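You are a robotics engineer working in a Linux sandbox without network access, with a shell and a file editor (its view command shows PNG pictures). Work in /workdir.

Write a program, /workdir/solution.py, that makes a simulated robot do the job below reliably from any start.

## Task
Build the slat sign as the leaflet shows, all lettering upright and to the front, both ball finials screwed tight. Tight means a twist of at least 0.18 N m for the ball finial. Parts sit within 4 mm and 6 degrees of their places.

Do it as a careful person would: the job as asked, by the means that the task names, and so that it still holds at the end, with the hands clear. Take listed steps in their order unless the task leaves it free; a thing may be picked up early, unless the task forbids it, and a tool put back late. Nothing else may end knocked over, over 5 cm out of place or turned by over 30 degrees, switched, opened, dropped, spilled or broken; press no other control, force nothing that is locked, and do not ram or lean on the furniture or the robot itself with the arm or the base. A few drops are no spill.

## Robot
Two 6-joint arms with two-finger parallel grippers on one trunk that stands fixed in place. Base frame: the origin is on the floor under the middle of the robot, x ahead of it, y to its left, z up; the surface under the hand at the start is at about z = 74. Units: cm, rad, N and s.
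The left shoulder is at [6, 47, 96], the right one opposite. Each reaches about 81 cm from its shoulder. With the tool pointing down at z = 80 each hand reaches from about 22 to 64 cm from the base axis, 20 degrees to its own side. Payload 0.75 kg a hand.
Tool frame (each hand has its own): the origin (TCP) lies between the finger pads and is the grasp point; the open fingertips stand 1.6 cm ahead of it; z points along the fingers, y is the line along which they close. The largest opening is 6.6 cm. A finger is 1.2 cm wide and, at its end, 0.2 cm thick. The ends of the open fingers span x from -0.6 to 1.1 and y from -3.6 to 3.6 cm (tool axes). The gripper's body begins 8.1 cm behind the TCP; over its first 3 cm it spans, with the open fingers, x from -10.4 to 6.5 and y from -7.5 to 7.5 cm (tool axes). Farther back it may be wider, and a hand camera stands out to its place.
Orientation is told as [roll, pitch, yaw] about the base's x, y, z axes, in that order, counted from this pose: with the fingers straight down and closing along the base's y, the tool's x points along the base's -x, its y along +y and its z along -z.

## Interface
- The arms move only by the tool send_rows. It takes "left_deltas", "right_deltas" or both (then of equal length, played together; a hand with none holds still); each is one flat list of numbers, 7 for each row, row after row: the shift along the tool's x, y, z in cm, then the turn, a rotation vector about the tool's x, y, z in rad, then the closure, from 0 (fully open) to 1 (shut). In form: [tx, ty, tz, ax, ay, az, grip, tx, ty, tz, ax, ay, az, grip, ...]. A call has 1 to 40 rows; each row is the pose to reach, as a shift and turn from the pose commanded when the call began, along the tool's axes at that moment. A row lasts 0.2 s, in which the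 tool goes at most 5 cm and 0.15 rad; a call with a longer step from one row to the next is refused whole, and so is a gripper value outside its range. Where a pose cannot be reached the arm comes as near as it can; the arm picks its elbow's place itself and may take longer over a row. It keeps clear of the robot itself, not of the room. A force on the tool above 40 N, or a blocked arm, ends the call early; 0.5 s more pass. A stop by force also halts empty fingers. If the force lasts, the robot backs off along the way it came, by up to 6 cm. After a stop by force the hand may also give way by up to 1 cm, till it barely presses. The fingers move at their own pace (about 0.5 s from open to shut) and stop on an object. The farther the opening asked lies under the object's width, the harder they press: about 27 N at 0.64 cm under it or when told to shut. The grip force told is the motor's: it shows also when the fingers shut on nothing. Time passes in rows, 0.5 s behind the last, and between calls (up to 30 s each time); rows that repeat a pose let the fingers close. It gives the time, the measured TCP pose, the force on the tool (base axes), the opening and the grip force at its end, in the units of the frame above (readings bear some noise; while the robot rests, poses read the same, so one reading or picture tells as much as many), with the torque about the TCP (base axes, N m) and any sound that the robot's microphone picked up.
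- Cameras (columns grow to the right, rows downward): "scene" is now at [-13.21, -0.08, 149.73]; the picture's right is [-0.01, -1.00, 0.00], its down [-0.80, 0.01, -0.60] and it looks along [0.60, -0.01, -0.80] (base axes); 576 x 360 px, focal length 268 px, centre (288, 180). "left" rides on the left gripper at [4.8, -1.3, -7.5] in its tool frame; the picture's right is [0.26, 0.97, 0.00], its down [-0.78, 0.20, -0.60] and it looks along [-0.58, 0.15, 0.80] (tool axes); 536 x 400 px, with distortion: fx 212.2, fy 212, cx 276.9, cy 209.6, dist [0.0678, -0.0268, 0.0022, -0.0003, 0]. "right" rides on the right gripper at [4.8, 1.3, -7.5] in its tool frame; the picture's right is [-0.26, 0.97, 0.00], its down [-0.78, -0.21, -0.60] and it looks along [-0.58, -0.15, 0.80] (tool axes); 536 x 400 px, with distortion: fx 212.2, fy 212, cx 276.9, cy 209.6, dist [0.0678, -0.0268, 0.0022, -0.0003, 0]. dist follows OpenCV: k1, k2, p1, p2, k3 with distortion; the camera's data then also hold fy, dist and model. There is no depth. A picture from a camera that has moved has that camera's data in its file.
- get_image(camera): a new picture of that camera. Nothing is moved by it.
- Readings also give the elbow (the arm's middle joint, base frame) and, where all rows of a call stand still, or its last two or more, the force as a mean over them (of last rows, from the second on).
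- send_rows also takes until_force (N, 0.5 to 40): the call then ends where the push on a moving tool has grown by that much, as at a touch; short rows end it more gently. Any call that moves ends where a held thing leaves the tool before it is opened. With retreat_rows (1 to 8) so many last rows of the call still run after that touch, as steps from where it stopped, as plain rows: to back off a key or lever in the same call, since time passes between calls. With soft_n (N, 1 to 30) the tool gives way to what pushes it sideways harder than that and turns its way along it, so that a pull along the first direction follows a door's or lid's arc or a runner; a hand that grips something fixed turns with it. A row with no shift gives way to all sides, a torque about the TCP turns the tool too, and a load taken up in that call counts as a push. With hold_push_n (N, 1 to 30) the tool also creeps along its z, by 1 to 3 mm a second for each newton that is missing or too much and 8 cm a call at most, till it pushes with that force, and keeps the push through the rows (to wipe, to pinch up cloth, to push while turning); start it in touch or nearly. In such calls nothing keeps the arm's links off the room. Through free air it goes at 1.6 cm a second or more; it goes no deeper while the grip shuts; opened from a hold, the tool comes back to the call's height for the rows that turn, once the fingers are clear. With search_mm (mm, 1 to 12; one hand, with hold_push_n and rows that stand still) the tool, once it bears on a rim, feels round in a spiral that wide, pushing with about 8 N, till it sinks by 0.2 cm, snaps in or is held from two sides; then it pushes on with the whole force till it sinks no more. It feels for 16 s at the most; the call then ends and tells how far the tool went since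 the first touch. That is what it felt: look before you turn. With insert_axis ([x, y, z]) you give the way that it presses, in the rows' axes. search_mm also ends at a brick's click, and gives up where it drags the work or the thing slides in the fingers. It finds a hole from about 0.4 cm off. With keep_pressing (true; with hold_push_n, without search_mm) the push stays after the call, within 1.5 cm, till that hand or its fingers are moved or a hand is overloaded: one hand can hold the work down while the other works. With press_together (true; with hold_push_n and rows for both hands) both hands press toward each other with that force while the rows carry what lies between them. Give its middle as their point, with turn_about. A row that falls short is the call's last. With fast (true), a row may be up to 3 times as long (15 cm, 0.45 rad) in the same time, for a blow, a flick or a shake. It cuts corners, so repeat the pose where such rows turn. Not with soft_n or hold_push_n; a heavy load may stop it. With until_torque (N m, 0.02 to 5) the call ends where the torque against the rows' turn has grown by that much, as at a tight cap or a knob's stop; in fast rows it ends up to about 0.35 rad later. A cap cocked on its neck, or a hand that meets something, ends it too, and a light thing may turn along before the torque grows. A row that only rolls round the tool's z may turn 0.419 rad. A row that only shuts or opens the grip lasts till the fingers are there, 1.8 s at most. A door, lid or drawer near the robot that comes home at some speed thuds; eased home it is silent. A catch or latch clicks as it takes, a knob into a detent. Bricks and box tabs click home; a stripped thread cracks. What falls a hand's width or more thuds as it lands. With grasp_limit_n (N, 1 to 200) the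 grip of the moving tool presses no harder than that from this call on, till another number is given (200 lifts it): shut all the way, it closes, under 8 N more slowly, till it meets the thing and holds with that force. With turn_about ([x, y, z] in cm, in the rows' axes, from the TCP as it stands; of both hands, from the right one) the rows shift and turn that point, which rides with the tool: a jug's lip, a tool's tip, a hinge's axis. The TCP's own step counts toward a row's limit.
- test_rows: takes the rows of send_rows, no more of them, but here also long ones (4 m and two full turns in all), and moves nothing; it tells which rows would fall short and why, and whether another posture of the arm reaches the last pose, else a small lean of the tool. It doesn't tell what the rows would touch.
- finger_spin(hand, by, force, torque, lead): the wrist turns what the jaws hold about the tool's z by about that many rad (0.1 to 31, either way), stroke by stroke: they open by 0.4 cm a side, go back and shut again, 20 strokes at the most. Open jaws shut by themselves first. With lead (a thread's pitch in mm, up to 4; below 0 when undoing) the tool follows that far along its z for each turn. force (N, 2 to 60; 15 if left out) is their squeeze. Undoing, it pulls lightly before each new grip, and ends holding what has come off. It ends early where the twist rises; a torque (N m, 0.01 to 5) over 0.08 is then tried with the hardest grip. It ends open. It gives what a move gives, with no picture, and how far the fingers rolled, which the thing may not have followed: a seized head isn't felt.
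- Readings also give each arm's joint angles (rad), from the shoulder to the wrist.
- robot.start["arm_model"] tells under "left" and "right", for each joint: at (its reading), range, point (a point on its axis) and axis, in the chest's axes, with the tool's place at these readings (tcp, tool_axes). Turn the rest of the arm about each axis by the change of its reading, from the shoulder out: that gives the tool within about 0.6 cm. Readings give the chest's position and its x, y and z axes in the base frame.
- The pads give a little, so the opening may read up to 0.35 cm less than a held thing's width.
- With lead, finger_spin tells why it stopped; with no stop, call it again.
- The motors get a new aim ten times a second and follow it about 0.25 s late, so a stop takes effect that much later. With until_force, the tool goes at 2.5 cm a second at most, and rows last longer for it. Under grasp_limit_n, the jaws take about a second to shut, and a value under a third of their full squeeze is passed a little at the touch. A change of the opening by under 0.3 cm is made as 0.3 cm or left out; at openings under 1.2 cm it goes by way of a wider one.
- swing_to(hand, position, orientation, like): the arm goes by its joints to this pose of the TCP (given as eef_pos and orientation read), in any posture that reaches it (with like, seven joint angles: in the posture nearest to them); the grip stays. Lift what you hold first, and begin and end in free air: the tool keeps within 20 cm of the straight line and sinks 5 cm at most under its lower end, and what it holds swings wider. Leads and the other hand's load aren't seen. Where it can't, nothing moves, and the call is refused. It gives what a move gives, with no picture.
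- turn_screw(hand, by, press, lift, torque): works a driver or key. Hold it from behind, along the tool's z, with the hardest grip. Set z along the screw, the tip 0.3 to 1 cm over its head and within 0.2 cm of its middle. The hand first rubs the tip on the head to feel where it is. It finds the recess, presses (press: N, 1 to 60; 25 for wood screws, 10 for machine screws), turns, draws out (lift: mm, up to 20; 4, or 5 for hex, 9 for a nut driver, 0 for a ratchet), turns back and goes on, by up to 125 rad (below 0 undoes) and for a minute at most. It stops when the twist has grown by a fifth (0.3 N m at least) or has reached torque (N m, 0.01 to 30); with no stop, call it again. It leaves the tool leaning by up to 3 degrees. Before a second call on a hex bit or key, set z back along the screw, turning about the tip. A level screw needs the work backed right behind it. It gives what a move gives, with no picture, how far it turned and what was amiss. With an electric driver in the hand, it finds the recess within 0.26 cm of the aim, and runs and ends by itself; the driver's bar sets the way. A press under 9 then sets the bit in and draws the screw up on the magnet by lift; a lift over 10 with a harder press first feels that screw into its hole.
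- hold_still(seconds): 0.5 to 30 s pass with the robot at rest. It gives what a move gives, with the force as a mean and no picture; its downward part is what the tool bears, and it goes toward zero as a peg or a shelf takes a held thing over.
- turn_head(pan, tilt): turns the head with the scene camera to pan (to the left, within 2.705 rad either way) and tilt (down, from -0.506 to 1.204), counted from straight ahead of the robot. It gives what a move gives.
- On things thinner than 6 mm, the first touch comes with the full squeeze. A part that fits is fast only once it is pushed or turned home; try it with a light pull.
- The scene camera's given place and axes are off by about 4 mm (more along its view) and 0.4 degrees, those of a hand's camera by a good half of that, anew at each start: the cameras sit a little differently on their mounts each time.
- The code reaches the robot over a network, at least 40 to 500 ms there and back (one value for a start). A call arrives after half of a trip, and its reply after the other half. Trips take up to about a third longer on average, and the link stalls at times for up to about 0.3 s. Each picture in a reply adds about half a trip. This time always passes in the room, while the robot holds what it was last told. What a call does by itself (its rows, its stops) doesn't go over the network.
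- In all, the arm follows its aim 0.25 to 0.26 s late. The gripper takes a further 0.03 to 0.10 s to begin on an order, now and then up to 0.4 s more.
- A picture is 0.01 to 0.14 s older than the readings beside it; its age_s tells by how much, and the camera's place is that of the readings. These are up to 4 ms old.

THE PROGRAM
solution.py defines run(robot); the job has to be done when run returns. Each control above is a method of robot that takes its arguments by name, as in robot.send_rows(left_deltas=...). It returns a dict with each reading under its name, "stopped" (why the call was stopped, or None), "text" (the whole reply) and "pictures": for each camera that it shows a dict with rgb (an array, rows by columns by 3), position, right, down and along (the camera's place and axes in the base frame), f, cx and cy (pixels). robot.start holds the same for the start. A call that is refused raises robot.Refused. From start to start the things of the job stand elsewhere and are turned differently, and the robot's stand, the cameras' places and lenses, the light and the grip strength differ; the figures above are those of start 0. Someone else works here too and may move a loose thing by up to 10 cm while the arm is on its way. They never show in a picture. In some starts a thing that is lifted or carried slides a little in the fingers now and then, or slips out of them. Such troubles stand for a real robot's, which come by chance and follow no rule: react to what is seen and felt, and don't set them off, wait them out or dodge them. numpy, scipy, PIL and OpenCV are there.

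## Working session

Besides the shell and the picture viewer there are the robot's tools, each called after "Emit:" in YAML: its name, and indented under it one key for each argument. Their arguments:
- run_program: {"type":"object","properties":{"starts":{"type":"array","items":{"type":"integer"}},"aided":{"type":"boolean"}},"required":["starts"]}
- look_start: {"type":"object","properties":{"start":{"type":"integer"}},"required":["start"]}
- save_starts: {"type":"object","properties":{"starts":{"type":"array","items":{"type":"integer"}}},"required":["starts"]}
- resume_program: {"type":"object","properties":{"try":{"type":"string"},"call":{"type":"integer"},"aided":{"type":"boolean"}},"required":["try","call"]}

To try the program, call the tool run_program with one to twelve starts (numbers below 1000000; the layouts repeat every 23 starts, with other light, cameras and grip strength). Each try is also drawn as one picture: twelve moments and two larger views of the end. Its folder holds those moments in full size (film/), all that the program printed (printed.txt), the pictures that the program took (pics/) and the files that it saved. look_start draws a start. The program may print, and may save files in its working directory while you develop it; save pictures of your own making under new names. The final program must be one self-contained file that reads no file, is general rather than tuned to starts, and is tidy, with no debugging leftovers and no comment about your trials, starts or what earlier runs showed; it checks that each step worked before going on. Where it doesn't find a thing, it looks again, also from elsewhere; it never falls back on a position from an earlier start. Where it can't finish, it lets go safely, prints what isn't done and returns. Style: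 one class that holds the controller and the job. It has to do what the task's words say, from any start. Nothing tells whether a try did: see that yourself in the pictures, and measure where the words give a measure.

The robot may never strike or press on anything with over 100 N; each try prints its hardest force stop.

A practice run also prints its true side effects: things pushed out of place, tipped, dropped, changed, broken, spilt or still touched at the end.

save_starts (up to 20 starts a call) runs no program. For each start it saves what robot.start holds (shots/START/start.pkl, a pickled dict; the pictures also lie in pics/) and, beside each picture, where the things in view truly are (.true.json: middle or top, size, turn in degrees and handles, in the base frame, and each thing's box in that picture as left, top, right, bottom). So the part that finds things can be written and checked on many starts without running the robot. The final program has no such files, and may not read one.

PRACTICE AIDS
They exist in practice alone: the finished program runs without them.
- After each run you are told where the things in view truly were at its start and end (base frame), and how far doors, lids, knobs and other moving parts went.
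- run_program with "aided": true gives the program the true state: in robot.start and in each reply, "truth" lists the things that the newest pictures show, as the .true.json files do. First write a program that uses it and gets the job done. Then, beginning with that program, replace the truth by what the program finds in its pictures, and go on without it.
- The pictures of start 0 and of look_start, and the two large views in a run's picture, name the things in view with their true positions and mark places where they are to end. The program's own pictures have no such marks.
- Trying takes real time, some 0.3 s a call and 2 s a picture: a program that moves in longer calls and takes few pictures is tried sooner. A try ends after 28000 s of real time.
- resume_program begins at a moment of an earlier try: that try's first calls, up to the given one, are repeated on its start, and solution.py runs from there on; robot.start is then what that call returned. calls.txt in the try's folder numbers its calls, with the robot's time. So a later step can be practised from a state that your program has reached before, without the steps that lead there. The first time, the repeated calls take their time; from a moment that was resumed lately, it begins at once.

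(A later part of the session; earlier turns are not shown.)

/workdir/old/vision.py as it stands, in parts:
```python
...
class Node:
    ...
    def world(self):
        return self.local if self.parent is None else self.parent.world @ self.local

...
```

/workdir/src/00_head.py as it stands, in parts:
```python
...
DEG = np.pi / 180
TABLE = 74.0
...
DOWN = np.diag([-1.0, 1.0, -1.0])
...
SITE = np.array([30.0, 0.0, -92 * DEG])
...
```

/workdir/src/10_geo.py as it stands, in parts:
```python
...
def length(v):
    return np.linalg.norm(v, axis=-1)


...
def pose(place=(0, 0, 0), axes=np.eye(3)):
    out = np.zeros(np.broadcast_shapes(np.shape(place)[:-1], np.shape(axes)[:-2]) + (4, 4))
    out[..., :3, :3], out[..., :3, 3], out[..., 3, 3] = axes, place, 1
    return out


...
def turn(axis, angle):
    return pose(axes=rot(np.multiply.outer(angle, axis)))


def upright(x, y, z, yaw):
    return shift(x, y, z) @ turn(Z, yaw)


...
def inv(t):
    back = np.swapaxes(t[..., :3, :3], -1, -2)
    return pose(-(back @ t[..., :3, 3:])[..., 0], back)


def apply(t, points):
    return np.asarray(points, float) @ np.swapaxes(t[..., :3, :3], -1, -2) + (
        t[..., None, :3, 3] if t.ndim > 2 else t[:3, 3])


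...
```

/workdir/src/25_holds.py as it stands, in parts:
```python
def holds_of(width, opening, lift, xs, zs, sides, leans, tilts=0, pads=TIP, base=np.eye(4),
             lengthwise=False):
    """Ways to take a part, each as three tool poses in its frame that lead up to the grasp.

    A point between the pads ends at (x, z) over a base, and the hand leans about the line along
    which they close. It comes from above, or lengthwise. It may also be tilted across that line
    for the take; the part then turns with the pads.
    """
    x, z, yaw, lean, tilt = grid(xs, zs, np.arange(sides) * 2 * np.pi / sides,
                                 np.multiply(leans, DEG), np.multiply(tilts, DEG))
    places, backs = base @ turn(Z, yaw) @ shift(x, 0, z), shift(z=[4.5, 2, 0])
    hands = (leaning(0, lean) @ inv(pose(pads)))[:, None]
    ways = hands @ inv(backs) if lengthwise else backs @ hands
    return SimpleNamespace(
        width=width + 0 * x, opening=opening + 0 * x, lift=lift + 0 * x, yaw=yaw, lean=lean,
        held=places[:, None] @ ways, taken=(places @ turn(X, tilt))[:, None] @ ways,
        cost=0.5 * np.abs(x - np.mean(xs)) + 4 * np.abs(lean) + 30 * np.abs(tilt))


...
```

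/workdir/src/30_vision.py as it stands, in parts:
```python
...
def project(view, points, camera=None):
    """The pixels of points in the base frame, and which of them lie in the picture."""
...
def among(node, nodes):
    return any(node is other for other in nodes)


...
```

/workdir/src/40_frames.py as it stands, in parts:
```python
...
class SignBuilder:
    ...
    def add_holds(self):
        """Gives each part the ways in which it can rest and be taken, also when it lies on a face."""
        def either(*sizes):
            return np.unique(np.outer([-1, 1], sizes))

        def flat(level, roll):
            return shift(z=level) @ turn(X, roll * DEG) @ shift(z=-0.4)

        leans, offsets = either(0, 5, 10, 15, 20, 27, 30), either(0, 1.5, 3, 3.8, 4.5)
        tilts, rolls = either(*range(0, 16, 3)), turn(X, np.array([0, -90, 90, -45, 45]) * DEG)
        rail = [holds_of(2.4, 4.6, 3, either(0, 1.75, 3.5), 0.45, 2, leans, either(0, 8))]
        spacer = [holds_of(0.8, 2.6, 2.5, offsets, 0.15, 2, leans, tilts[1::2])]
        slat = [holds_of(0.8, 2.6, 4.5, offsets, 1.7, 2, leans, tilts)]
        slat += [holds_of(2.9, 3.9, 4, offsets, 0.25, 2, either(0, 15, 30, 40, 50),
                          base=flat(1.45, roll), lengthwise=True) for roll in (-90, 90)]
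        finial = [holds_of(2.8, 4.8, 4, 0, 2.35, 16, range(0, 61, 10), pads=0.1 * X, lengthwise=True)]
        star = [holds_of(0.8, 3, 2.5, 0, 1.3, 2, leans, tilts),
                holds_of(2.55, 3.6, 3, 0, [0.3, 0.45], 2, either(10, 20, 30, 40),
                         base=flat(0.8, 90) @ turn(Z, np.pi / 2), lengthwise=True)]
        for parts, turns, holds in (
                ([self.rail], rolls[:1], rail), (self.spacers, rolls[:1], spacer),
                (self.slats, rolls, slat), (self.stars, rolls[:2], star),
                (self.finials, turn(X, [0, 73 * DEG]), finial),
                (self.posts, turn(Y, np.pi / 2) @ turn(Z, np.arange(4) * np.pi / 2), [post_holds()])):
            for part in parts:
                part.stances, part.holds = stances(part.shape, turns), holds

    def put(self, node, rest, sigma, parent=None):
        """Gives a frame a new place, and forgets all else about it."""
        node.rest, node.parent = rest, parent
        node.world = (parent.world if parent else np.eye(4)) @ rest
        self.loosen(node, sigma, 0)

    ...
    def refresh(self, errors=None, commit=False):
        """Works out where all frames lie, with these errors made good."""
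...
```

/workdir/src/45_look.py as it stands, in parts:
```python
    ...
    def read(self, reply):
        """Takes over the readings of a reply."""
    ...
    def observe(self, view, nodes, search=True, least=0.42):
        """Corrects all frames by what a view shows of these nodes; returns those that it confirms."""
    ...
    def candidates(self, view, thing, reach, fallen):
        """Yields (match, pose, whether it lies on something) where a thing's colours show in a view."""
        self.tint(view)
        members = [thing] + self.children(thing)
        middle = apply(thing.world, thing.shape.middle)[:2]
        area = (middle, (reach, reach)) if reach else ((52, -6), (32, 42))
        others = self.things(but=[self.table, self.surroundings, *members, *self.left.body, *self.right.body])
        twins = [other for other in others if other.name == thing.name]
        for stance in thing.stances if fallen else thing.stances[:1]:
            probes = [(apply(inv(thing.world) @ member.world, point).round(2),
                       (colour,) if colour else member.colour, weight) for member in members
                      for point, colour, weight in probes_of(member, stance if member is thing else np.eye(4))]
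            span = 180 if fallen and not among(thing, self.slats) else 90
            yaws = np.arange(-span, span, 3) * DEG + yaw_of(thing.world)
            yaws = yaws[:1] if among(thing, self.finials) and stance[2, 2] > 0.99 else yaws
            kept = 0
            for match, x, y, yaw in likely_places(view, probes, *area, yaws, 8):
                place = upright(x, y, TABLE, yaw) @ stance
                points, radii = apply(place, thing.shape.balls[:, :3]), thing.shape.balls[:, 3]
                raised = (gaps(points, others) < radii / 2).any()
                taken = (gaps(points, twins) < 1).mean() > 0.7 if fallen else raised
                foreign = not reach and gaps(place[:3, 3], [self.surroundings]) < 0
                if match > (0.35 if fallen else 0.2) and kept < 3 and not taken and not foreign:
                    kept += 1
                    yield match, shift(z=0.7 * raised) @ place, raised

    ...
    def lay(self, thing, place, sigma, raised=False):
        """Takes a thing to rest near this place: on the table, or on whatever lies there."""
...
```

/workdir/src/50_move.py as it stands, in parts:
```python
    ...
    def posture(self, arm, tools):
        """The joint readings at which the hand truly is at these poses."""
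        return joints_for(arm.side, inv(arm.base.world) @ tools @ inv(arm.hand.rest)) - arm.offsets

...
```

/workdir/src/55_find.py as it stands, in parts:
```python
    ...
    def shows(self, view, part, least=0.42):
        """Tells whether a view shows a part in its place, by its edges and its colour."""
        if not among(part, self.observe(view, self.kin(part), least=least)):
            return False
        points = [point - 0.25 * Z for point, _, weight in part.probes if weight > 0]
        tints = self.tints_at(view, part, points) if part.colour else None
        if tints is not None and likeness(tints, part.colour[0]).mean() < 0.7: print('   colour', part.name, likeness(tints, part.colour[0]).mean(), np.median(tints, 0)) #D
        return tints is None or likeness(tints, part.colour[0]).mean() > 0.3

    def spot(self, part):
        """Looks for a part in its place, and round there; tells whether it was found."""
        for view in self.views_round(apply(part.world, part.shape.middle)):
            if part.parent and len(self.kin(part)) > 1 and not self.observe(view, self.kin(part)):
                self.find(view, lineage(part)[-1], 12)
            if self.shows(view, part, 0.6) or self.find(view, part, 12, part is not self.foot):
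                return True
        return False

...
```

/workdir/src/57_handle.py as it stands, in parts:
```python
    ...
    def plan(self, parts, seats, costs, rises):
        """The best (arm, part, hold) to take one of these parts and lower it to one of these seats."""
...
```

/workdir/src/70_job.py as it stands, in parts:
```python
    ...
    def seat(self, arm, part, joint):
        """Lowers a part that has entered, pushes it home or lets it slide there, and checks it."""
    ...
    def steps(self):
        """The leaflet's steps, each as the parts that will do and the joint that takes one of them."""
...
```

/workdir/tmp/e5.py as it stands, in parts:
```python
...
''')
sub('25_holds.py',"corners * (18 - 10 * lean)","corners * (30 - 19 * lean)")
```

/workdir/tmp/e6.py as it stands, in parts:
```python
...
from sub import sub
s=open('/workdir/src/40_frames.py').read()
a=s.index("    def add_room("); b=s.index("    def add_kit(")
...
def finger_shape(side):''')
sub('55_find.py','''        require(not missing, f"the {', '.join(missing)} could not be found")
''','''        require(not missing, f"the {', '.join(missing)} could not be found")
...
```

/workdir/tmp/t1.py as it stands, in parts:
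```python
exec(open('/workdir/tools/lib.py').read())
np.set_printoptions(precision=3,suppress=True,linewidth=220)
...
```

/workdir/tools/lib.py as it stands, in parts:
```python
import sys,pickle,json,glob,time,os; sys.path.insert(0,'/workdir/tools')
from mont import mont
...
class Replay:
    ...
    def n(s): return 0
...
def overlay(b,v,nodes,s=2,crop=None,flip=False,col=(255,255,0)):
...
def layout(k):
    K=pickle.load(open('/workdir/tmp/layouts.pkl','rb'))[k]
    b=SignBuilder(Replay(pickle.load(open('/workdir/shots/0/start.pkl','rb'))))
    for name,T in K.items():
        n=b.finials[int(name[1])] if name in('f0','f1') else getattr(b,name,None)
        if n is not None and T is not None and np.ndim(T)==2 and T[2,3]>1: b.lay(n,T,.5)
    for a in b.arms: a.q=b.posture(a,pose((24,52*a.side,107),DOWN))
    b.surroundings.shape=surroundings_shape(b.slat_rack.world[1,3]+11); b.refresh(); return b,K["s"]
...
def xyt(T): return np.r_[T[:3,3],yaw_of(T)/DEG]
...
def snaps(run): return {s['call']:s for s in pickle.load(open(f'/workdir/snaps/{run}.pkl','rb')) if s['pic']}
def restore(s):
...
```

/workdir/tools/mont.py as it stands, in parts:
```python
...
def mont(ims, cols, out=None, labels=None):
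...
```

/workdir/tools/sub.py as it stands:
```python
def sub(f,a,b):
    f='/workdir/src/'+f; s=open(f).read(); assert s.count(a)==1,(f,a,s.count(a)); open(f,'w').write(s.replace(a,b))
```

```bash
cd /workdir; cat > tmp/ed.py <<'EOF'
import sys; sys.path.insert(0,'/workdir/tools')
from sub import sub
sub('25_holds.py',"""             lengthwise=False):""","""             lengthwise=False, risk=0):""")
sub('25_holds.py',"""cost=0.5 * np.abs(x - np.mean(xs)) + 4 * np.abs(lean) + 30 * np.abs(tilt))""","""cost=risk + 0.5 * np.abs(x - np.mean(xs)) + 4 * np.abs(lean) + 30 * np.abs(tilt))""")
sub('40_frames.py',"""base=flat(0.8, 90) @ turn(Z, np.pi / 2), lengthwise=True)]""","""base=flat(0.8, 90) @ turn(Z, np.pi / 2), lengthwise=True, risk=40)]""")
sub('55_find.py',"self.shows(view, part, 0.6)","self.shows(view, part, 0.5)")
sub('55_find.py',"points = [point - 0.25 * Z for point, _, weight in part.probes if weight > 0]","points = [point * (1, 0, 1) - 0.25 * Z for point, _, weight in part.probes if weight > 0]")
sub('45_look.py',"span = 180 if fallen and not among(thing, self.slats) else 90","span = 180 if stance[2, 2] < 0.99 and not among(thing, self.slats) else 90")
EOF
python tmp/ed.py; cat > tmp/p5.py <<'EOF'
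exec(open('/workdir/tools/lib.py').read())
import builtins
ks=range(int(sys.argv[1]),23,2); N=int(sys.argv[2])
def print(*a): pass
for k in ks:
  for rep in range(N):
    rng=np.random.default_rng(k*100+rep); t0=time.process_time()
    b,s=layout(k)
    for a in b.arms:
        a.offsets=rng.normal(size=6)*np.array([1,.7,.8,3,1.2,3])*DEG; a.base.rest=a.base.rest@pose(rng.normal(size=3)*.4)
        b.refresh(); a.q=b.posture(a,pose((24,52*a.side,107),DOWN))
    b.refresh(); out=[]
    b.stars[:]=b.stars[::-1]; b.slats[:]=[b.slats[i] for i in (3,0,4,1,2)]
    site=SITE+rng.uniform(-1,1,3)*(2.7,2.2,6*DEG); b.lay(b.foot,upright(*site[:2],TABLE,site[2]),.1)
    for i,(parts,joint) in enumerate(b.steps()):
        parts=[p for p in parts if not among(p,b.built)]; drops=joint.ways[:,2,3]; part=parts[0]; joint.way=np.eye(4)
        if i >=15:
          try:
            arm,part,hold=b.plan(parts,joint.seat()@joint.ways,3*drops,joint.rise-drops)
            z=hold.taken[2][:3,2]
            out.append(f'{arm.name[0]}{b.cost:.0f}/w{hold.width:.1f}/t{abs(np.arcsin(z[1]))/DEG:.0f}/l{abs(hold.lean)/DEG:.0f}')
          except RuntimeError as e: out.append('FAIL'+str(e)[:8])
        b.put(part,inv(joint.parent.world)@joint.seat()@joint.way,0.01,joint.parent); b.built.append(part); b.refresh()
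    builtins.print(k,(k+24)%23,xyt(b.star_rack.world).round(),*out,flush=True)
EOF
(python tmp/p5.py 0 3 > tmp/o0.txt &  python tmp/p5.py 1 3 > tmp/o1.txt; wait); cat tmp/o0.txt tmp/o1.txt | sort -n
```

```text
0 1 [ 66. -31.  74. -89.] r5/w0.8/t9/l10 r7/w0.8/t12/l5 r10/w0.8/t15/l10
0 1 [ 66. -31.  74. -89.] r5/w0.8/t9/l10 r7/w0.8/t12/l5 r10/w0.8/t15/l10
0 1 [ 66. -31.  74. -89.] r7/w0.8/t9/l15 r8/w0.8/t12/l10 r12/w0.8/t13/l27
1 2 [  65.  -30.   74. -105.] r1/w0.8/t0/l15 r2/w0.8/t0/l27 r7/w0.8/t8/l30
1 2 [  65.  -30.   74. -105.] r1/w0.8/t0/l15 r5/w0.8/t5/l27 r11/w0.8/t13/l30
1 2 [  65.  -30.   74. -105.] r1/w0.8/t0/l20 r2/w0.8/t0/l27 r7/w0.8/t8/l30
2 3 [ 56. -27.  74. -55.] r1/w0.8/t0/l10 r0/w0.8/t0/l0 r0/w0.8/t0/l0
2 3 [ 56. -27.  74. -55.] r5/w0.8/t6/l20 r1/w0.8/t0/l10 r0/w0.8/t0/l0
2 3 [ 56. -27.  74. -55.] r6/w0.8/t6/l20 r1/w0.8/t0/l5 r0/w0.8/t0/l0
3 4 [  59.  -25.   74. -105.] r1/w0.8/t0/l10 r0/w0.8/t0/l0 r1/w0.8/t0/l20
3 4 [  59.  -25.   74. -105.] r1/w0.8/t0/l20 r0/w0.8/t0/l5 r2/w0.8/t0/l20
3 4 [  59.  -25.   74. -105.] r1/w0.8/t0/l20 r1/w0.8/t0/l10 r1/w0.8/t0/l15
4 5 [ 65. -22.  74. -90.] r6/w0.8/t9/l10 r9/w0.8/t11/l20 r18/w0.8/t13/l30
4 5 [ 65. -22.  74. -90.] r6/w0.8/t9/l15 r10/w0.8/t11/l20 r19/w0.8/t13/l30
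4 5 [ 65. -22.  74. -90.] r6/w0.8/t9/l15 r8/w0.8/t11/l20 r16/w0.8/t13/l30
5 6 [ 64. -40.  74. -90.] r3/w0.8/t3/l10 r2/w0.8/t3/l0 r4/w0.8/t6/l5
5 6 [ 64. -40.  74. -90.] r3/w0.8/t3/l20 r2/w0.8/t0/l10 r3/w0.8/t3/l10
5 6 [ 64. -40.  74. -90.] r4/w0.8/t3/l15 r2/w0.8/t3/l5 r4/w0.8/t6/l10
6 7 [ 64. -37.  74. -92.] r1/w0.8/t0/l15 r1/w0.8/t0/l5 r3/w0.8/t3/l15
6 7 [ 64. -37.  74. -92.] r2/w0.8/t0/l20 r2/w0.8/t0/l10 r3/w0.8/t3/l15
6 7 [ 64. -37.  74. -92.] r2/w0.8/t0/l20 r2/w0.8/t3/l5 r4/w0.8/t6/l10
7 8 [  61.  -41.   74. -107.] r1/w0.8/t0/l10 r0/w0.8/t0/l0 r1/w0.8/t0/l5
7 8 [  61.  -41.   74. -107.] r1/w0.8/t0/l15 r0/w0.8/t0/l0 r1/w0.8/t0/l10
7 8 [  61.  -41.   74. -107.] r1/w0.8/t0/l15 r0/w0.8/t0/l5 r0/w0.8/t0/l5
8 9 [  61.  -33.   74. -102.] r1/w0.8/t0/l10 r0/w0.8/t0/l0 r1/w0.8/t0/l10
8 9 [  61.  -33.   74. -102.] r1/w0.8/t0/l15 r0/w0.8/t0/l5 r2/w0.8/t0/l20
8 9 [  61.  -33.   74. -102.] r1/w0.8/t0/l20 r1/w0.8/t0/l10 r2/w0.8/t0/l20
9 10 [ 65. -32.  74. -89.] r4/w0.8/t6/l15 r5/w0.8/t9/l5 r8/w0.8/t12/l15
9 10 [ 65. -32.  74. -89.] r5/w0.8/t6/l20 r6/w0.8/t9/l10 r8/w0.8/t12/l15
9 10 [ 65. -32.  74. -89.] r7/w0.8/t8/l20 r7/w0.8/t12/l5 r10/w0.8/t15/l10
10 11 [ 64. -37.  74. -83.] r3/w0.8/t3/l10 r2/w0.8/t3/l0 r2/w0.8/t3/l5
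10 11 [ 64. -37.  74. -83.] r4/w0.8/t6/l10 r3/w0.8/t3/l0 r4/w0.8/t6/l5
10 11 [ 64. -37.  74. -83.] r6/w0.8/t8/l20 r3/w0.8/t3/l10 r3/w0.8/t6/l0
11 12 [  59.  -27.   74. -102.] r1/w0.8/t0/l10 r0/w0.8/t0/l0 r1/w0.8/t0/l20
11 12 [  59.  -27.   74. -102.] r1/w0.8/t0/l15 r0/w0.8/t0/l0 r1/w0.8/t0/l20
11 12 [  59.  -27.   74. -102.] r1/w0.8/t0/l20 r0/w0.8/t0/l5 r2/w0.8/t0/l20
12 13 [ 65. -29.  74. -89.] r4/w0.8/t6/l15 r6/w0.8/t9/l10 r9/w0.8/t11/l20
12 13 [ 65. -29.  74. -89.] r5/w0.8/t9/l5 r7/w0.8/t12/l5 r11/w0.8/t13/l27
12 13 [ 65. -29.  74. -89.] r6/w0.8/t9/l15 r7/w0.8/t12/l10 r11/w0.8/t13/l27
13 14 [ 63. -25.  74. -92.] r3/w0.8/t3/l10 r5/w0.8/t6/l20 r9/w0.8/t11/l27
13 14 [ 63. -25.  74. -92.] r3/w0.8/t3/l15 r5/w0.8/t6/l20 r9/w0.8/t11/l27
13 14 [ 63. -25.  74. -92.] r3/w0.8/t3/l20 r5/w0.8/t6/l20 r9/w0.8/t11/l27
14 15 [ 65. -32.  74. -90.] r3/w0.8/t3/l20 r4/w0.8/t6/l10 r6/w0.8/t8/l20
14 15 [ 65. -32.  74. -90.] r4/w0.8/t6/l15 r5/w0.8/t6/l15 r7/w0.8/t12/l15
14 15 [ 65. -32.  74. -90.] r6/w0.8/t6/l20 r6/w0.8/t9/l10 r9/w0.8/t11/l20
15 16 [ 64. -36.  74. -92.] r1/w0.8/t0/l10 r2/w0.8/t3/l10 r5/w0.8/t6/l15
15 16 [ 64. -36.  74. -92.] r3/w0.8/t3/l10 r4/w0.8/t6/l5 r6/w0.8/t9/l15
15 16 [ 64. -36.  74. -92.] r4/w0.8/t3/l27 r3/w0.8/t3/l10 r6/w0.8/t9/l10
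16 17 [ 59. -30.  74. -89.] r1/w0.8/t0/l20 r1/w0.8/t0/l10 r0/w0.8/t0/l0
16 17 [ 59. -30.  74. -89.] r1/w0.8/t0/l20 r1/w0.8/t0/l10 r0/w0.8/t0/l0
16 17 [ 59. -30.  74. -89.] r1/w0.8/t0/l20 r1/w0.8/t0/l10 r0/w0.8/t0/l5
17 18 [ 61. -26.  74. -89.] r1/w0.8/t0/l15 r1/w0.8/t0/l15 r4/w0.8/t3/l27
17 18 [ 61. -26.  74. -89.] r1/w0.8/t0/l15 r2/w0.8/t0/l15 r5/w0.8/t3/l27
17 18 [ 61. -26.  74. -89.] r1/w0.8/t0/l15 r3/w0.8/t3/l10 r6/w0.8/t5/l27
18 19 [ 64. -32.  74. -93.] r1/w0.8/t0/l20 r2/w0.8/t3/l10 r5/w0.8/t6/l20
18 19 [ 64. -32.  74. -93.] r2/w0.8/t0/l15 r4/w0.8/t6/l10 r7/w0.8/t8/l20
18 19 [ 64. -32.  74. -93.] r3/w0.8/t3/l15 r4/w0.8/t6/l10 r7/w0.8/t8/l20
19 20 [ 62. -30.  74. -87.] r1/w0.8/t0/l10 r2/w0.8/t0/l15 r4/w0.8/t6/l10
19 20 [ 62. -30.  74. -87.] r1/w0.8/t0/l10 r2/w0.8/t3/l5 r4/w0.8/t6/l15
19 20 [ 62. -30.  74. -87.] r1/w0.8/t0/l20 r1/w0.8/t0/l15 r4/w0.8/t3/l20
20 21 [ 61. -27.  74. -80.] r1/w0.8/t0/l10 r1/w0.8/t0/l5 r2/w0.8/t3/l10
20 21 [ 61. -27.  74. -80.] r1/w0.8/t0/l15 r0/w0.8/t0/l0 r2/w0.8/t0/l15
20 21 [ 61. -27.  74. -80.] r1/w0.8/t0/l20 r1/w0.8/t0/l10 r2/w0.8/t0/l20
21 22 [ 65. -26.  74. -98.] r2/w0.8/t0/l20 r5/w0.8/t5/l27 r10/w0.8/t13/l30
21 22 [ 65. -26.  74. -98.] r2/w0.8/t0/l20 r5/w0.8/t6/l20 r10/w0.8/t10/l30
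21 22 [ 65. -26.  74. -98.] r2/w0.8/t0/l20 r6/w0.8/t5/l27 r11/w0.8/t13/l30
22 0 [ 65. -34.  74. -77.] r13/w0.8/t12/l15 r7/w0.8/t12/l5 r7/w0.8/t12/l0
22 0 [ 65. -34.  74. -77.] r7/w0.8/t12/l10 r5/w0.8/t9/l0 r5/w0.8/t9/l0
22 0 [ 65. -34.  74. -77.] r9/w0.8/t12/l10 r5/w0.8/t9/l0 r6/w0.8/t9/l0
```

```bash
cd /workdir; cat tools/part.sh; tools/part.sh runs/046_start73 14 1 200 | head -120
```

```text
#!/bin/bash
# part.sh RUN CPA N [W] -> N compact lines after a checkpoint
awk "/checkpoint $2 /,0" /workdir/runs/$1/dbg.txt | sed 's/  */ /g; s/array//g; s/\[ /[/g; s/ \]/]/g; s/, / /g; s/[()]//g' | cut -c1-${4:-170} | head -$3awk: fatal: cannot open file `/workdir/runs/runs/046_start73/dbg.txt' for reading: No such file or directory
```

```bash
cd /workdir; tools/part.sh 046_start73 14 110 190 | grep -v "path\|vantage"
```

```text
== checkpoint 14 call 1195 cpu 169
plan finial right [-0.15 0. 0.75 0. 3.14 0.] 0.0
# 1201 near finial 11 0 [0.67] [25]
# 1204 near finial 4.5 0 [0.89] [27]
take finial right short [0.14 0.12 -0.03] width 2.5 32.9
 suspect ['grasp'] [34] [0.53] [0.66] [[-0.16 0.  -0.07 -0.  -0.16 0.]]
# 1217 held 2.5 [0.1 0.01 1.35 -0. -0.12 -0.] 1 [0.66] [29]
# 1220 seen 3 [[0.41 -0.06 4.04]] [1.46 0.58 0.77] 1 [0.58 0.61 0.69] [29 10 65]
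# 1225 seen 3 [[0.28 0.05 4.1]] [0.44 0.69 0.33] 4 [0.51 0.72 0.81] [30 52 175]
# 1234 seen 3 [[-0.01 0.01 0.56]] [0.59 0.56 0.5] 1 [0.49 0.77 0.67] [36 9 84]
 suspect ['grasp'] [22 48 159] [0.58 0.75 0.79] [0.69 0.76 0.78] [[-0.  -0.  0.07 0.  -0.  0.]]
# 1236 seen 3 [[0.01 0.01 0.53]] [0.32 0.59 0.35] 1 [0.65 0.76 0.78] [23 47 159]
 suspect ['grasp'] [28 144 133] [0.57 0.85 0.58] [0.69 0.85 0.67] [[0.01 0.  -0.05 -0.  0.08 0.]]
# 1239 seen 3 [[-0.05 0.04 0.68]] [0.35 0.62 0.29] 2 [0.7  0.86 0.66] [28 136 129]
# 1248 seen 2 [[0.01 0.01 0.7]] [0.54 0.52 0.5] 0 [0.34 0.84 0.58] [40 14 77]
# 1250 seen 3 [[0.01 0.02 0.74]] [0.34 0.59 0.27] 2 [0.58 0.82 0.76] [30 147 130]
# 1253 seen 3 [[0.06 -0.04 0.31]] [0.42 0.83 0.33] 2 [0.64 0.81 0.74] [29 141 128]
in 1 [-0.01]
# 1259 seen 3 [[0.22 -0.22 1.15]] [0.67 0.54 0.38] 1 [0.48 0.76 0.73] [48 43 211]
# 1263 seen 2 [[-0.03 0.01 0.58]] [0.68 0.56 0.42] 1 [0.37 0.81 0.56] [40 13 79]
# 1265 seen 3 [[-0.03 0.04 0.56]] [0.79 0.53 0.36] 1 [0.5  0.75 0.71] [43 40 211]
# 1268 seen 3 [[0.1 -0.09 0.29]] [1.38 0.63 0.71] 4 [0.56 0.74 0.7] [42 37 212]
in 2 [0.01]
# 1272 seen 3 [[0.03 -0.09 1.23]] [1.01 0.67 0.51] 3 [0.52 0.78 0.86] [44 106 233]
 suspect ['grasp'] [39 11 82] [0.48 0.78 0.58] [0.6 0.78 0.57] [[-0.14 0.01 0.  -0.01 -0.14 0.]]
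# 1282 seen 3 [[0.28 -0.02 0.55]] [1.68 0.55 0.46] 1 [0.58 0.78 0.58] [29 11 81]
# 1284 seen 3 [[0.26 -0.02 0.57]] [0.99 0.55 0.3] 1 [0.48 0.84 0.85] [44 91 228]
 suspect ['grasp'] [32 8 83] [0.54 0.74 0.6] [0.61 0.74 0.6] [[-0.1  0.  0.03 -0.  -0.07 -0.]]
# 1294 seen 3 [[0.06 0.03 0.48]] [1.38 0.52 0.55] 0 [0.59 0.76 0.6] [28 8 83]
# 1296 seen 3 [[0.01 0.04 0.51]] [0.92 0.54 0.32] 1 [0.49 0.87 0.84] [40 92 226]
 suspect ['hand' 'hand' 'foot'] [41 90 222] [0.52 0.84 0.82] [0.64 0.85 0.87] [[-0.05 -0.04 -0.11 0.  -0.  0.] [0.14 0.22 0.15 -0.  -0.  -0.] [-0.07 0.13 0.  0.  -0.  0.]]
# 1299 seen 3 [[-0.01 0.13 0.22]] [1.47 1.16 1.12] 2 [0.56 0.84 0.85] [39 91 225]
in 3 [0.08]
# 1304 seen 3 [[0.24 -0.22 1.18]] [0.44 0.65 0.38] 1 [0.62 0.71 0.79] [17 41 267]
 suspect ['grasp'] [30 9 85] [0.49 0.74 0.69] [0.61 0.74 0.67] [[-0.12 0.03 -0.13 0.01 -0.16 -0.]]
# 1309 seen 3 [[0.04 -0.15 0.73]] [1.56 0.59 0.84] 4 [0.5  0.74 0.69] [25 8 85]
 suspect ['grasp'] [13 38 272] [0.53 0.73 0.79] [0.74 0.73 0.79] [[0.02 -0.01 -0.13 -0.  0.03 0.]]
# 1311 seen 3 [[-0.2 -0.19 0.99]] [0.49 0.59 0.67] 1 [0.72 0.74 0.79] [6 38 272]
 suspect ['grasp'] [37 11 87] [0.34 0.79 0.61] [0.59 0.79 0.6] [[-0.17 0.  0.21 -0.  -0.1  0.]]
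# 1314 seen 3 [[0.09 -0.04 0.34]] [1.45 0.54 0.71] 2 [0.55 0.79 0.6] [28 11 92]
# 1316 seen 3 [[-0.06 -0.02 0.41]] [0.49 0.54 0.44] 2 [0.61 0.76 0.8] [12 34 264]
# 1319 seen 3 [[-0.13 -0.1 0.44]] [0.5 0.79 0.65] 1 [0.68 0.75 0.8] [8 33 266]
in 4 [-0.14]
 suspect ['grasp'] [44 48 220] [0.43 0.79 0.69] [0.61 0.79 0.72] [[-0.27 0.06 0.12 -0.01 -0.26 0.]]
# 1324 seen 3 [[0.46 -0.23 1.05]] [2.4 0.6 0.67] 2 [0.62 0.77 0.72] [43 46 224]
# 1328 seen 2 [[0.3 0.1 0.64]] [1.11 0.71 0.67] 1 [0.55 0.06 0.78] [25 0 90]
# 1330 seen 3 [[0.32 0.12 0.63]] [1.13 0.52 0.39] 0 [0.46 0.83 0.73] [37 44 227]
# 1336 seen 2 [[0.06 0.12 0.59]] [1.14 0.69 0.46] 0 [0.57 0.06 0.75] [25 0 91]
 suspect ['grasp'] [37 47 227] [0.47 0.85 0.71] [0.61 0.85 0.71] [[0.63 0.  -0.06 -0.  0.43 -0.]]
# 1338 seen 3 [[-0.9 0.13 0.69]] [1.22 0.49 0.88] 1 [0.58 0.84 0.71] [27 51 229]
# 1342 seen 2 [[0.05 0.15 0.65]] [1.2 0.5 0.89] 2 [0.37 0.76 0.59] [34 17 88]
 suspect ['grasp'] [41 48 229] [0.52 0.83 0.73] [0.63 0.84 0.73] [[-0.23 0.  -0.08 -0.  -0.18 -0.]]
# 1344 seen 3 [[0.35 0.16 0.73]] [2.01 0.49 0.57] 1 [0.61 0.84 0.73] [42 48 229]
# 1354 seen 3 [[0.33 0.1 0.76]] [1.27 0.56 0.49] 2 [0.56 0.57 0.63] [30 6 89]
# 1356 seen 3 [[0.35 0.11 0.74]] [1.19 0.47 0.33] 1 [0.5  0.83 0.73] [42 48 229]
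 suspect ['grasp'] [23 56 191] [0.51 0.79 0.77] [0.63 0.8 0.77] [[0.05 -0.  -0.04 0.  0.08 0.]]
# 1361 seen 3 [[0.2 0.17 0.76]] [0.39 0.51 0.26] 2 [0.65 0.8  0.78] [21 57 199]
 suspect ['grasp'] [38 13 92] [0.49 0.77 0.59] [0.61 0.77 0.6] [[-0.08 0.  -0.  0.  -0.1  -0.]]
# 1366 seen 3 [[0.08 0.15 0.58]] [0.8 0.49 0.43] 0 [0.61 0.77 0.59] [28 13 92]
# 1368 seen 3 [[0.08 0.16 0.61]] [0.33 0.51 0.26] 1 [0.61 0.79 0.77] [22 54 199]
# 1371 seen 3 [[0.29 0.03 0.49]] [0.38 0.8 0.38] 3 [0.47 0.79 0.78] [12 52 195]
in 6 [-0.19]
# 1376 seen 3 [[0.25 -0.0 1.22]] [0.65 0.54 0.37] 3 [0.5  0.63 0.73] [52 23 139]
 suspect ['grasp'] [34 8 91] [0.1 0.77 0.71] [0.62 0.76 0.73] [[0.08 0.01 0.15 0.  -0.01 0.]]
# 1385 seen 3 [[-0.11 -0.16 0.49]] [0.78 0.54 0.64] 1 [0.59 0.76 0.72] [29 8 91]
# 1387 seen 3 [[-0.09 -0.18 0.5]] [0.84 0.48 0.35] 1 [0.47 0.64 0.76] [47 18 133]
# 1393 seen 3 [[0.08 -0.15 0.7]] [0.8 0.5 0.36] 0 [0.56 0.73 0.67] [32 7 91]
 suspect ['grasp'] [48 19 134] [0.5 0.64 0.74] [0.59 0.6 0.74] [[0.35 0.01 0.2  -0.01 0.14 0.]]
# 1395 seen 3 [[-0.13 -0.16 0.71]] [1.55 0.46 1.1] 1 [0.55 0.63 0.75] [44 18 134]
 suspect ['grasp'] [42 17 85] [0.48 0.82 0.57] [0.66 0.76 0.57] [[-0.09 0.  -0.05 0.  -0.12 0.]]
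# 1405 seen 3 [[0.29 -0.23 0.71]] [0.77 0.43 0.56] 1 [0.61 0.76 0.56] [35 18 85]
 suspect ['hand' 'hand' 'foot'] [50 18 135] [0.5 0.64 0.77] [0.58 0.64 0.78] [[-0.03 -0.02 -0.01 0.  0.  0.] [0.04 0.05 0.01 -0.  -0.  -0.] [-0.01 0.03 -0.  0.  -0.  0.]]
# 1407 seen 3 [[0.31 -0.14 0.73]] [1. 0.45 0.39] 1 [0.55 0.64 0.78] [49 19 137]
# 1410 seen 3 [[0.1 -0.2 0.54]] [0.82 0.49 0.44] 1 [0.58 0.71 0.68] [35 8 92]
 suspect ['grasp'] [48 17 135] [0.52 0.59 0.76] [0.6 0.59 0.76] [[0.25 -0.  0.24 0.  -0.14 0.]]
# 1412 seen 3 [[0.05 -0.22 0.37]] [2.15 0.46 0.75] 1 [0.58 0.59 0.76] [47 17 136]
 suspect ['hand' 'hand' 'foot'] [45 14 133] [0.57 0.57 0.69] [0.55 0.58 0.78] [[-0.04 0.01 0.04 0.  0.  0.] [0.03 0.01 0.03 -0.  -0.  0.] [-0.05 0.02 0.  0.  -0.  0.]]
# 1415 seen 3 [[0.09 -0.26 -0.13]] [2.06 0.59 0.79] 1 [0.58 0.58 0.76] [46 14 135]
in 7 [0.43]
down [-1.9 -6.5 -2.7] [[0.08 -0.23 -0.14]]
 suspect ['hand' 'hand' 'foot'] [26 7 96] [0.61 0.67 0.68] [0.61 0.74 0.7] [[0. 0. 0. -0. -0. 0.] [0.01 0.01 0.04 0.  -0.  0.] [-0.01 0.  -0.  -0.  0.  0.]]
# 1418 seen 3 [[0.38 -0.24 0.01]] [1.24 0.65 0.68] 4 [0.61 0.73 0.69] [26 8 97]
home [[0.38 -0.24 0.01]]
after [-0.01 0.01 -0.03 0.02 -0.05 -0.]
== checkpoint on14 call 1423 cpu 237
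take post left short [0.16 0.18 -0.22] width 2.35 32.4
# 1439 regrip [-0.04 0.11 -0.03] 2.57 0.601 11 [0.89 0.74 0.76] [27 11 196]
 stroke 0.03 0.081 2.887 [-0.01 -0.04 0.01]
# 1463 regrip [0.07 0.08 0.12] 2.57 0.593 5 [0.69 0.77 0.82] [39 21 180]
 stroke 0.024 0.085 2.896 [-0.04 0.01 -0.03]
# 1488 regrip [0.03 -0. 0.] 2.62 0.555 2 [0.77 0.73 0.77] [38 20 180]
 stroke 0.029 0.09 2.884 [0.02 -0. -0.01]
# 1513 regrip [-0.12 0.03 0.07] 2.62 0.474 2 [0.73 0.73 0.78] [39 21 179]
 stroke 0.027 0.09 2.893 [0. -0.01 -0.01]
# 1537 regrip [0.03 0.01 -0.03] 2.62 0.373 2 [0.75 0.76 0.8] [39 21 177]
```

```bash
cd /workdir; cat tools/mont.py; cat tools/replay.py; ls snaps; R=runs/046_start73; python tools/mont.py tmp/m.png 3 0.62 $R/v1217.jpg $R/v1234.jpg $R/v1236.jpg $R/v1248.jpg $R/v1250.jpg $R/v1284.jpg
```

```text
import sys, cv2, numpy as np
def mont(ims, cols, out=None, labels=None):
    h=max(i.shape[0] for i in ims); w=max(i.shape[1] for i in ims)
    rows=(len(ims)+cols-1)//cols
    M=np.zeros((rows*h,cols*w,3),np.uint8)
    for k,i in enumerate(ims):
        if i.ndim==2: i=cv2.cvtColor(i,cv2.COLOR_GRAY2BGR)
        r,c=divmod(k,cols); M[r*h:r*h+i.shape[0],c*w:c*w+i.shape[1]]=i
        if labels: cv2.putText(M,str(labels[k]),(c*w+3,r*h+14),0,0.45,(0,255,255),1)
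    if out: cv2.imwrite(out,M)
    return M
if __name__=='__main__':
    out=sys.argv[1]; cols=int(sys.argv[2]); s=float(sys.argv[3])
    fs=sys.argv[4:]
    ims=[cv2.resize(cv2.imread(f),None,fx=s,fy=s,interpolation=cv2.INTER_CUBIC if s>1 else cv2.INTER_AREA) for f in fs]
    mont(ims,cols,out,[f.split('/')[-1] for f in fs])
"""replay.py RUN [LAST]: replays a whole-try run offline with its own code, and stores the state before each observe in snaps/RUN.pkl"""
import sys,pickle,os,numpy as np,cv2,zlib,tempfile
run=sys.argv[1]; last=int(sys.argv[2]) if len(sys.argv)>2 else 10**9
d='/workdir/runs/'+run; L=pickle.load(open(d+'/log.pkl','rb')); G={}
os.chdir(tempfile.mkdtemp()); exec(compile(open(d+'/solution.py').read(),'sol','exec'),G)
G['save']=lambda *a:None
class End(Exception): pass
class R:
    replay=True; start=L[0][2]; Refused=RuntimeError; k=0; skips=0; truth={}
    def n(s): return s.k
    def __getattr__(s,name):
        def call(**kw):
            s.k+=1
            if s.k>=len(L) or s.k>last: raise End
            while name=='get_image' and L[s.k][0]=='send_rows': b.read(L[s.k][2]); s.k+=1; s.skips+=1
            if name=='send_rows' and L[s.k][0]=='get_image': s.k-=1; s.skips+=1; return b.reply
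            n,k,r=L[s.k]
            if name=='get_image' and kw['camera']!=k['camera']: print('diverged cam',s.k); raise End
            if n!=name: print('diverged',s.k,n,name); raise End
            r=dict(r)
            if r.get('pictures'): r['pictures']={c:{**p,'rgb':cv2.imdecode(p['rgb'],1)} for c,p in r['pictures'].items()}
            return r
        return call
r=R(); tag=sys.argv[3] if len(sys.argv)>3 else None
b=G['load'](r,run,tag) if tag else G['SignBuilder'](r)
if tag: r.k=r.base; b.reply=L[r.k][2]
S=[]; inner=b.observe
ix=lambda n: None if n is None else [m is n for m in b.nodes].index(True)
def observe(view,nodes,search=True,**kw):
    if search and r.k:
        S.append(dict(call=r.k,pic=L[r.k][2]['pictures'] if L[r.k][0]=='get_image' else None,cam=ix(view.camera),nodes=[ix(n) for n in nodes],
          state=[(n.name,n.rest.copy(),ix(n.parent),n.known,n.colour) for n in b.nodes],cov=zlib.compress(b.cov.tobytes(),1),
          arms=[(a.q.copy(),a.offsets.copy(),a.width,ix(a.held),a.lens) for a in b.arms],lists={k:[ix(n) for n in getattr(b,k)] for k in('slats','stars','finials','built')}))
    return inner(view,nodes,search,**kw)
b.observe=observe
try:
    if not tag: b.work()
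    else: b.assemble()
except (End,RuntimeError) as e: print('end',r.k,repr(e))
pickle.dump(S,open(f'/workdir/snaps/{run}.pkl','wb')); print(run,len(S),'skips',r.skips)
040_start1.pkl
040_start11.pkl
040_start13.pkl
040_start15.pkl
040_start2.pkl
040_start5.pkl
040_start6.pkl
040_start7.pkl
040_start8.pkl
041_start1.pkl
041_start7.pkl
```

View /workdir/tmp/m.png

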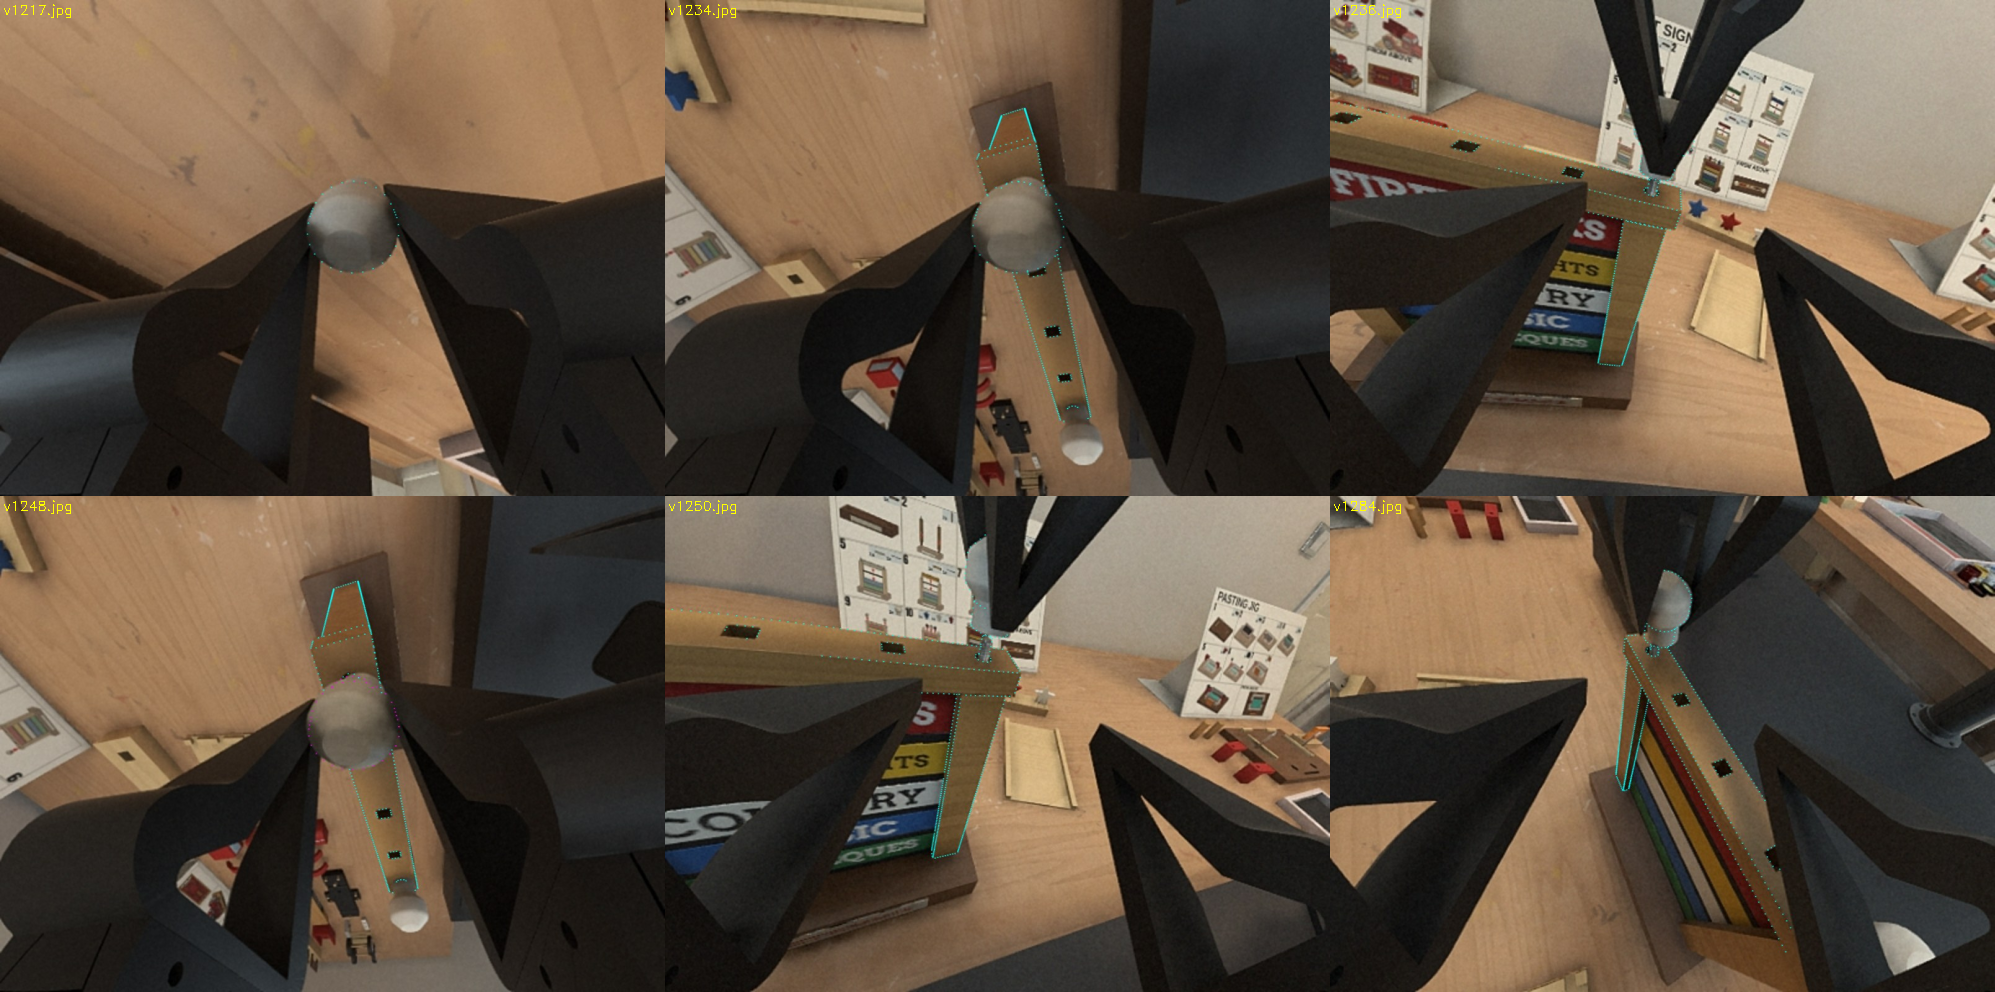

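```bash
cd /workdir; (python tools/replay.py 046_start73 1500 13; python tools/replay.py 046_start79 5000 13;python tools/replay.py 046_start81 5000 13) > tmp/o0.txt 2>&1 & (python tools/replay.py 046_start16 5000 13; python tools/replay.py 046_start7 5000 13; python tools/replay.py 046_start87 5000 13) > tmp/o1.txt 2>&1; wait; cat tmp/o0.txt tmp/o1.txt
```

```text
Still running in the background as job /tmp/bash_jobs.1000/2c52b20070a5 (pid 14012).
```

```bash
cd /workdir; cat tmp/o0.txt tmp/o1.txt; ls -la snaps | tail -8
```

```text
end 1501 End()
046_start73 82 skips 0
046_start79 159 skips 0
046_start81 96 skips 0
046_start16 154 skips 0
046_start7 97 skips 0
046_start87 95 skips 0
-rw-r--r--  1 agent agent  75562599 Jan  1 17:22 041_start1.pkl
-rw-r--r--  1 agent agent  80987038 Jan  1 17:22 041_start7.pkl
-rw-r--r--  1 agent agent  94004589 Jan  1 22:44 046_start16.pkl
-rw-r--r--  1 agent agent  61726573 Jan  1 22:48 046_start7.pkl
-rw-r--r--  1 agent agent  55245523 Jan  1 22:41 046_start73.pkl
-rw-r--r--  1 agent agent  99635857 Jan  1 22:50 046_start79.pkl
-rw-r--r--  1 agent agent  59664360 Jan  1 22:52 046_start81.pkl
-rw-r--r--  1 agent agent  61344359 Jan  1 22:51 046_start87.pkl
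```

```bash
cd /workdir; cat > tmp/f1.py <<'EOF'
exec(open('/workdir/tools/lib.py').read())
import builtins
def print(*a): pass
run=sys.argv[1]; calls=eval(sys.argv[2]); S=snaps(run); ims=[]; lab=[]
for c in calls:
    b,v,nodes=restore(S[c]); f=[n for n in nodes if n.name=='finial'][0]
    seen=b.observe(v,nodes)
    p=project(v,apply(f.world,[[0,0,1.3]]))[0][0]; d=length(apply(f.world,1.3*Z)-v.camera.world[:3,3]); r=int(3.0*212/d); s=max(1,int(330/(2*r)))
    for ov in (0,1):
        im=overlay(b,v,nodes,s=s,crop=(p[0]-r,p[1]-r,p[0]+r,p[1]+r),col=(0,255,0)) if ov else cv2.resize(v.rgb[:,:,::-1].astype(np.uint8),None,fx=s,fy=s,interpolation=cv2.INTER_CUBIC)[max(0,int((p[1]-r)*s)):int((p[1]+r)*s),max(0,int((p[0]-r)*s)):int((p[0]+r)*s)]
        ims.append(cv2.resize(im,(320,320))); lab.append(f'{c} {b.shares[1][0]:.2f}' if b.shares else c)
mont(ims,6,'tmp/m.png',lab)
EOF
python tmp/f1.py 046_start73 "[1217,1225,1234,1236,1250,1259,1272,1284,1296,1324,1361,1376]"
```

```text
(no output)
```

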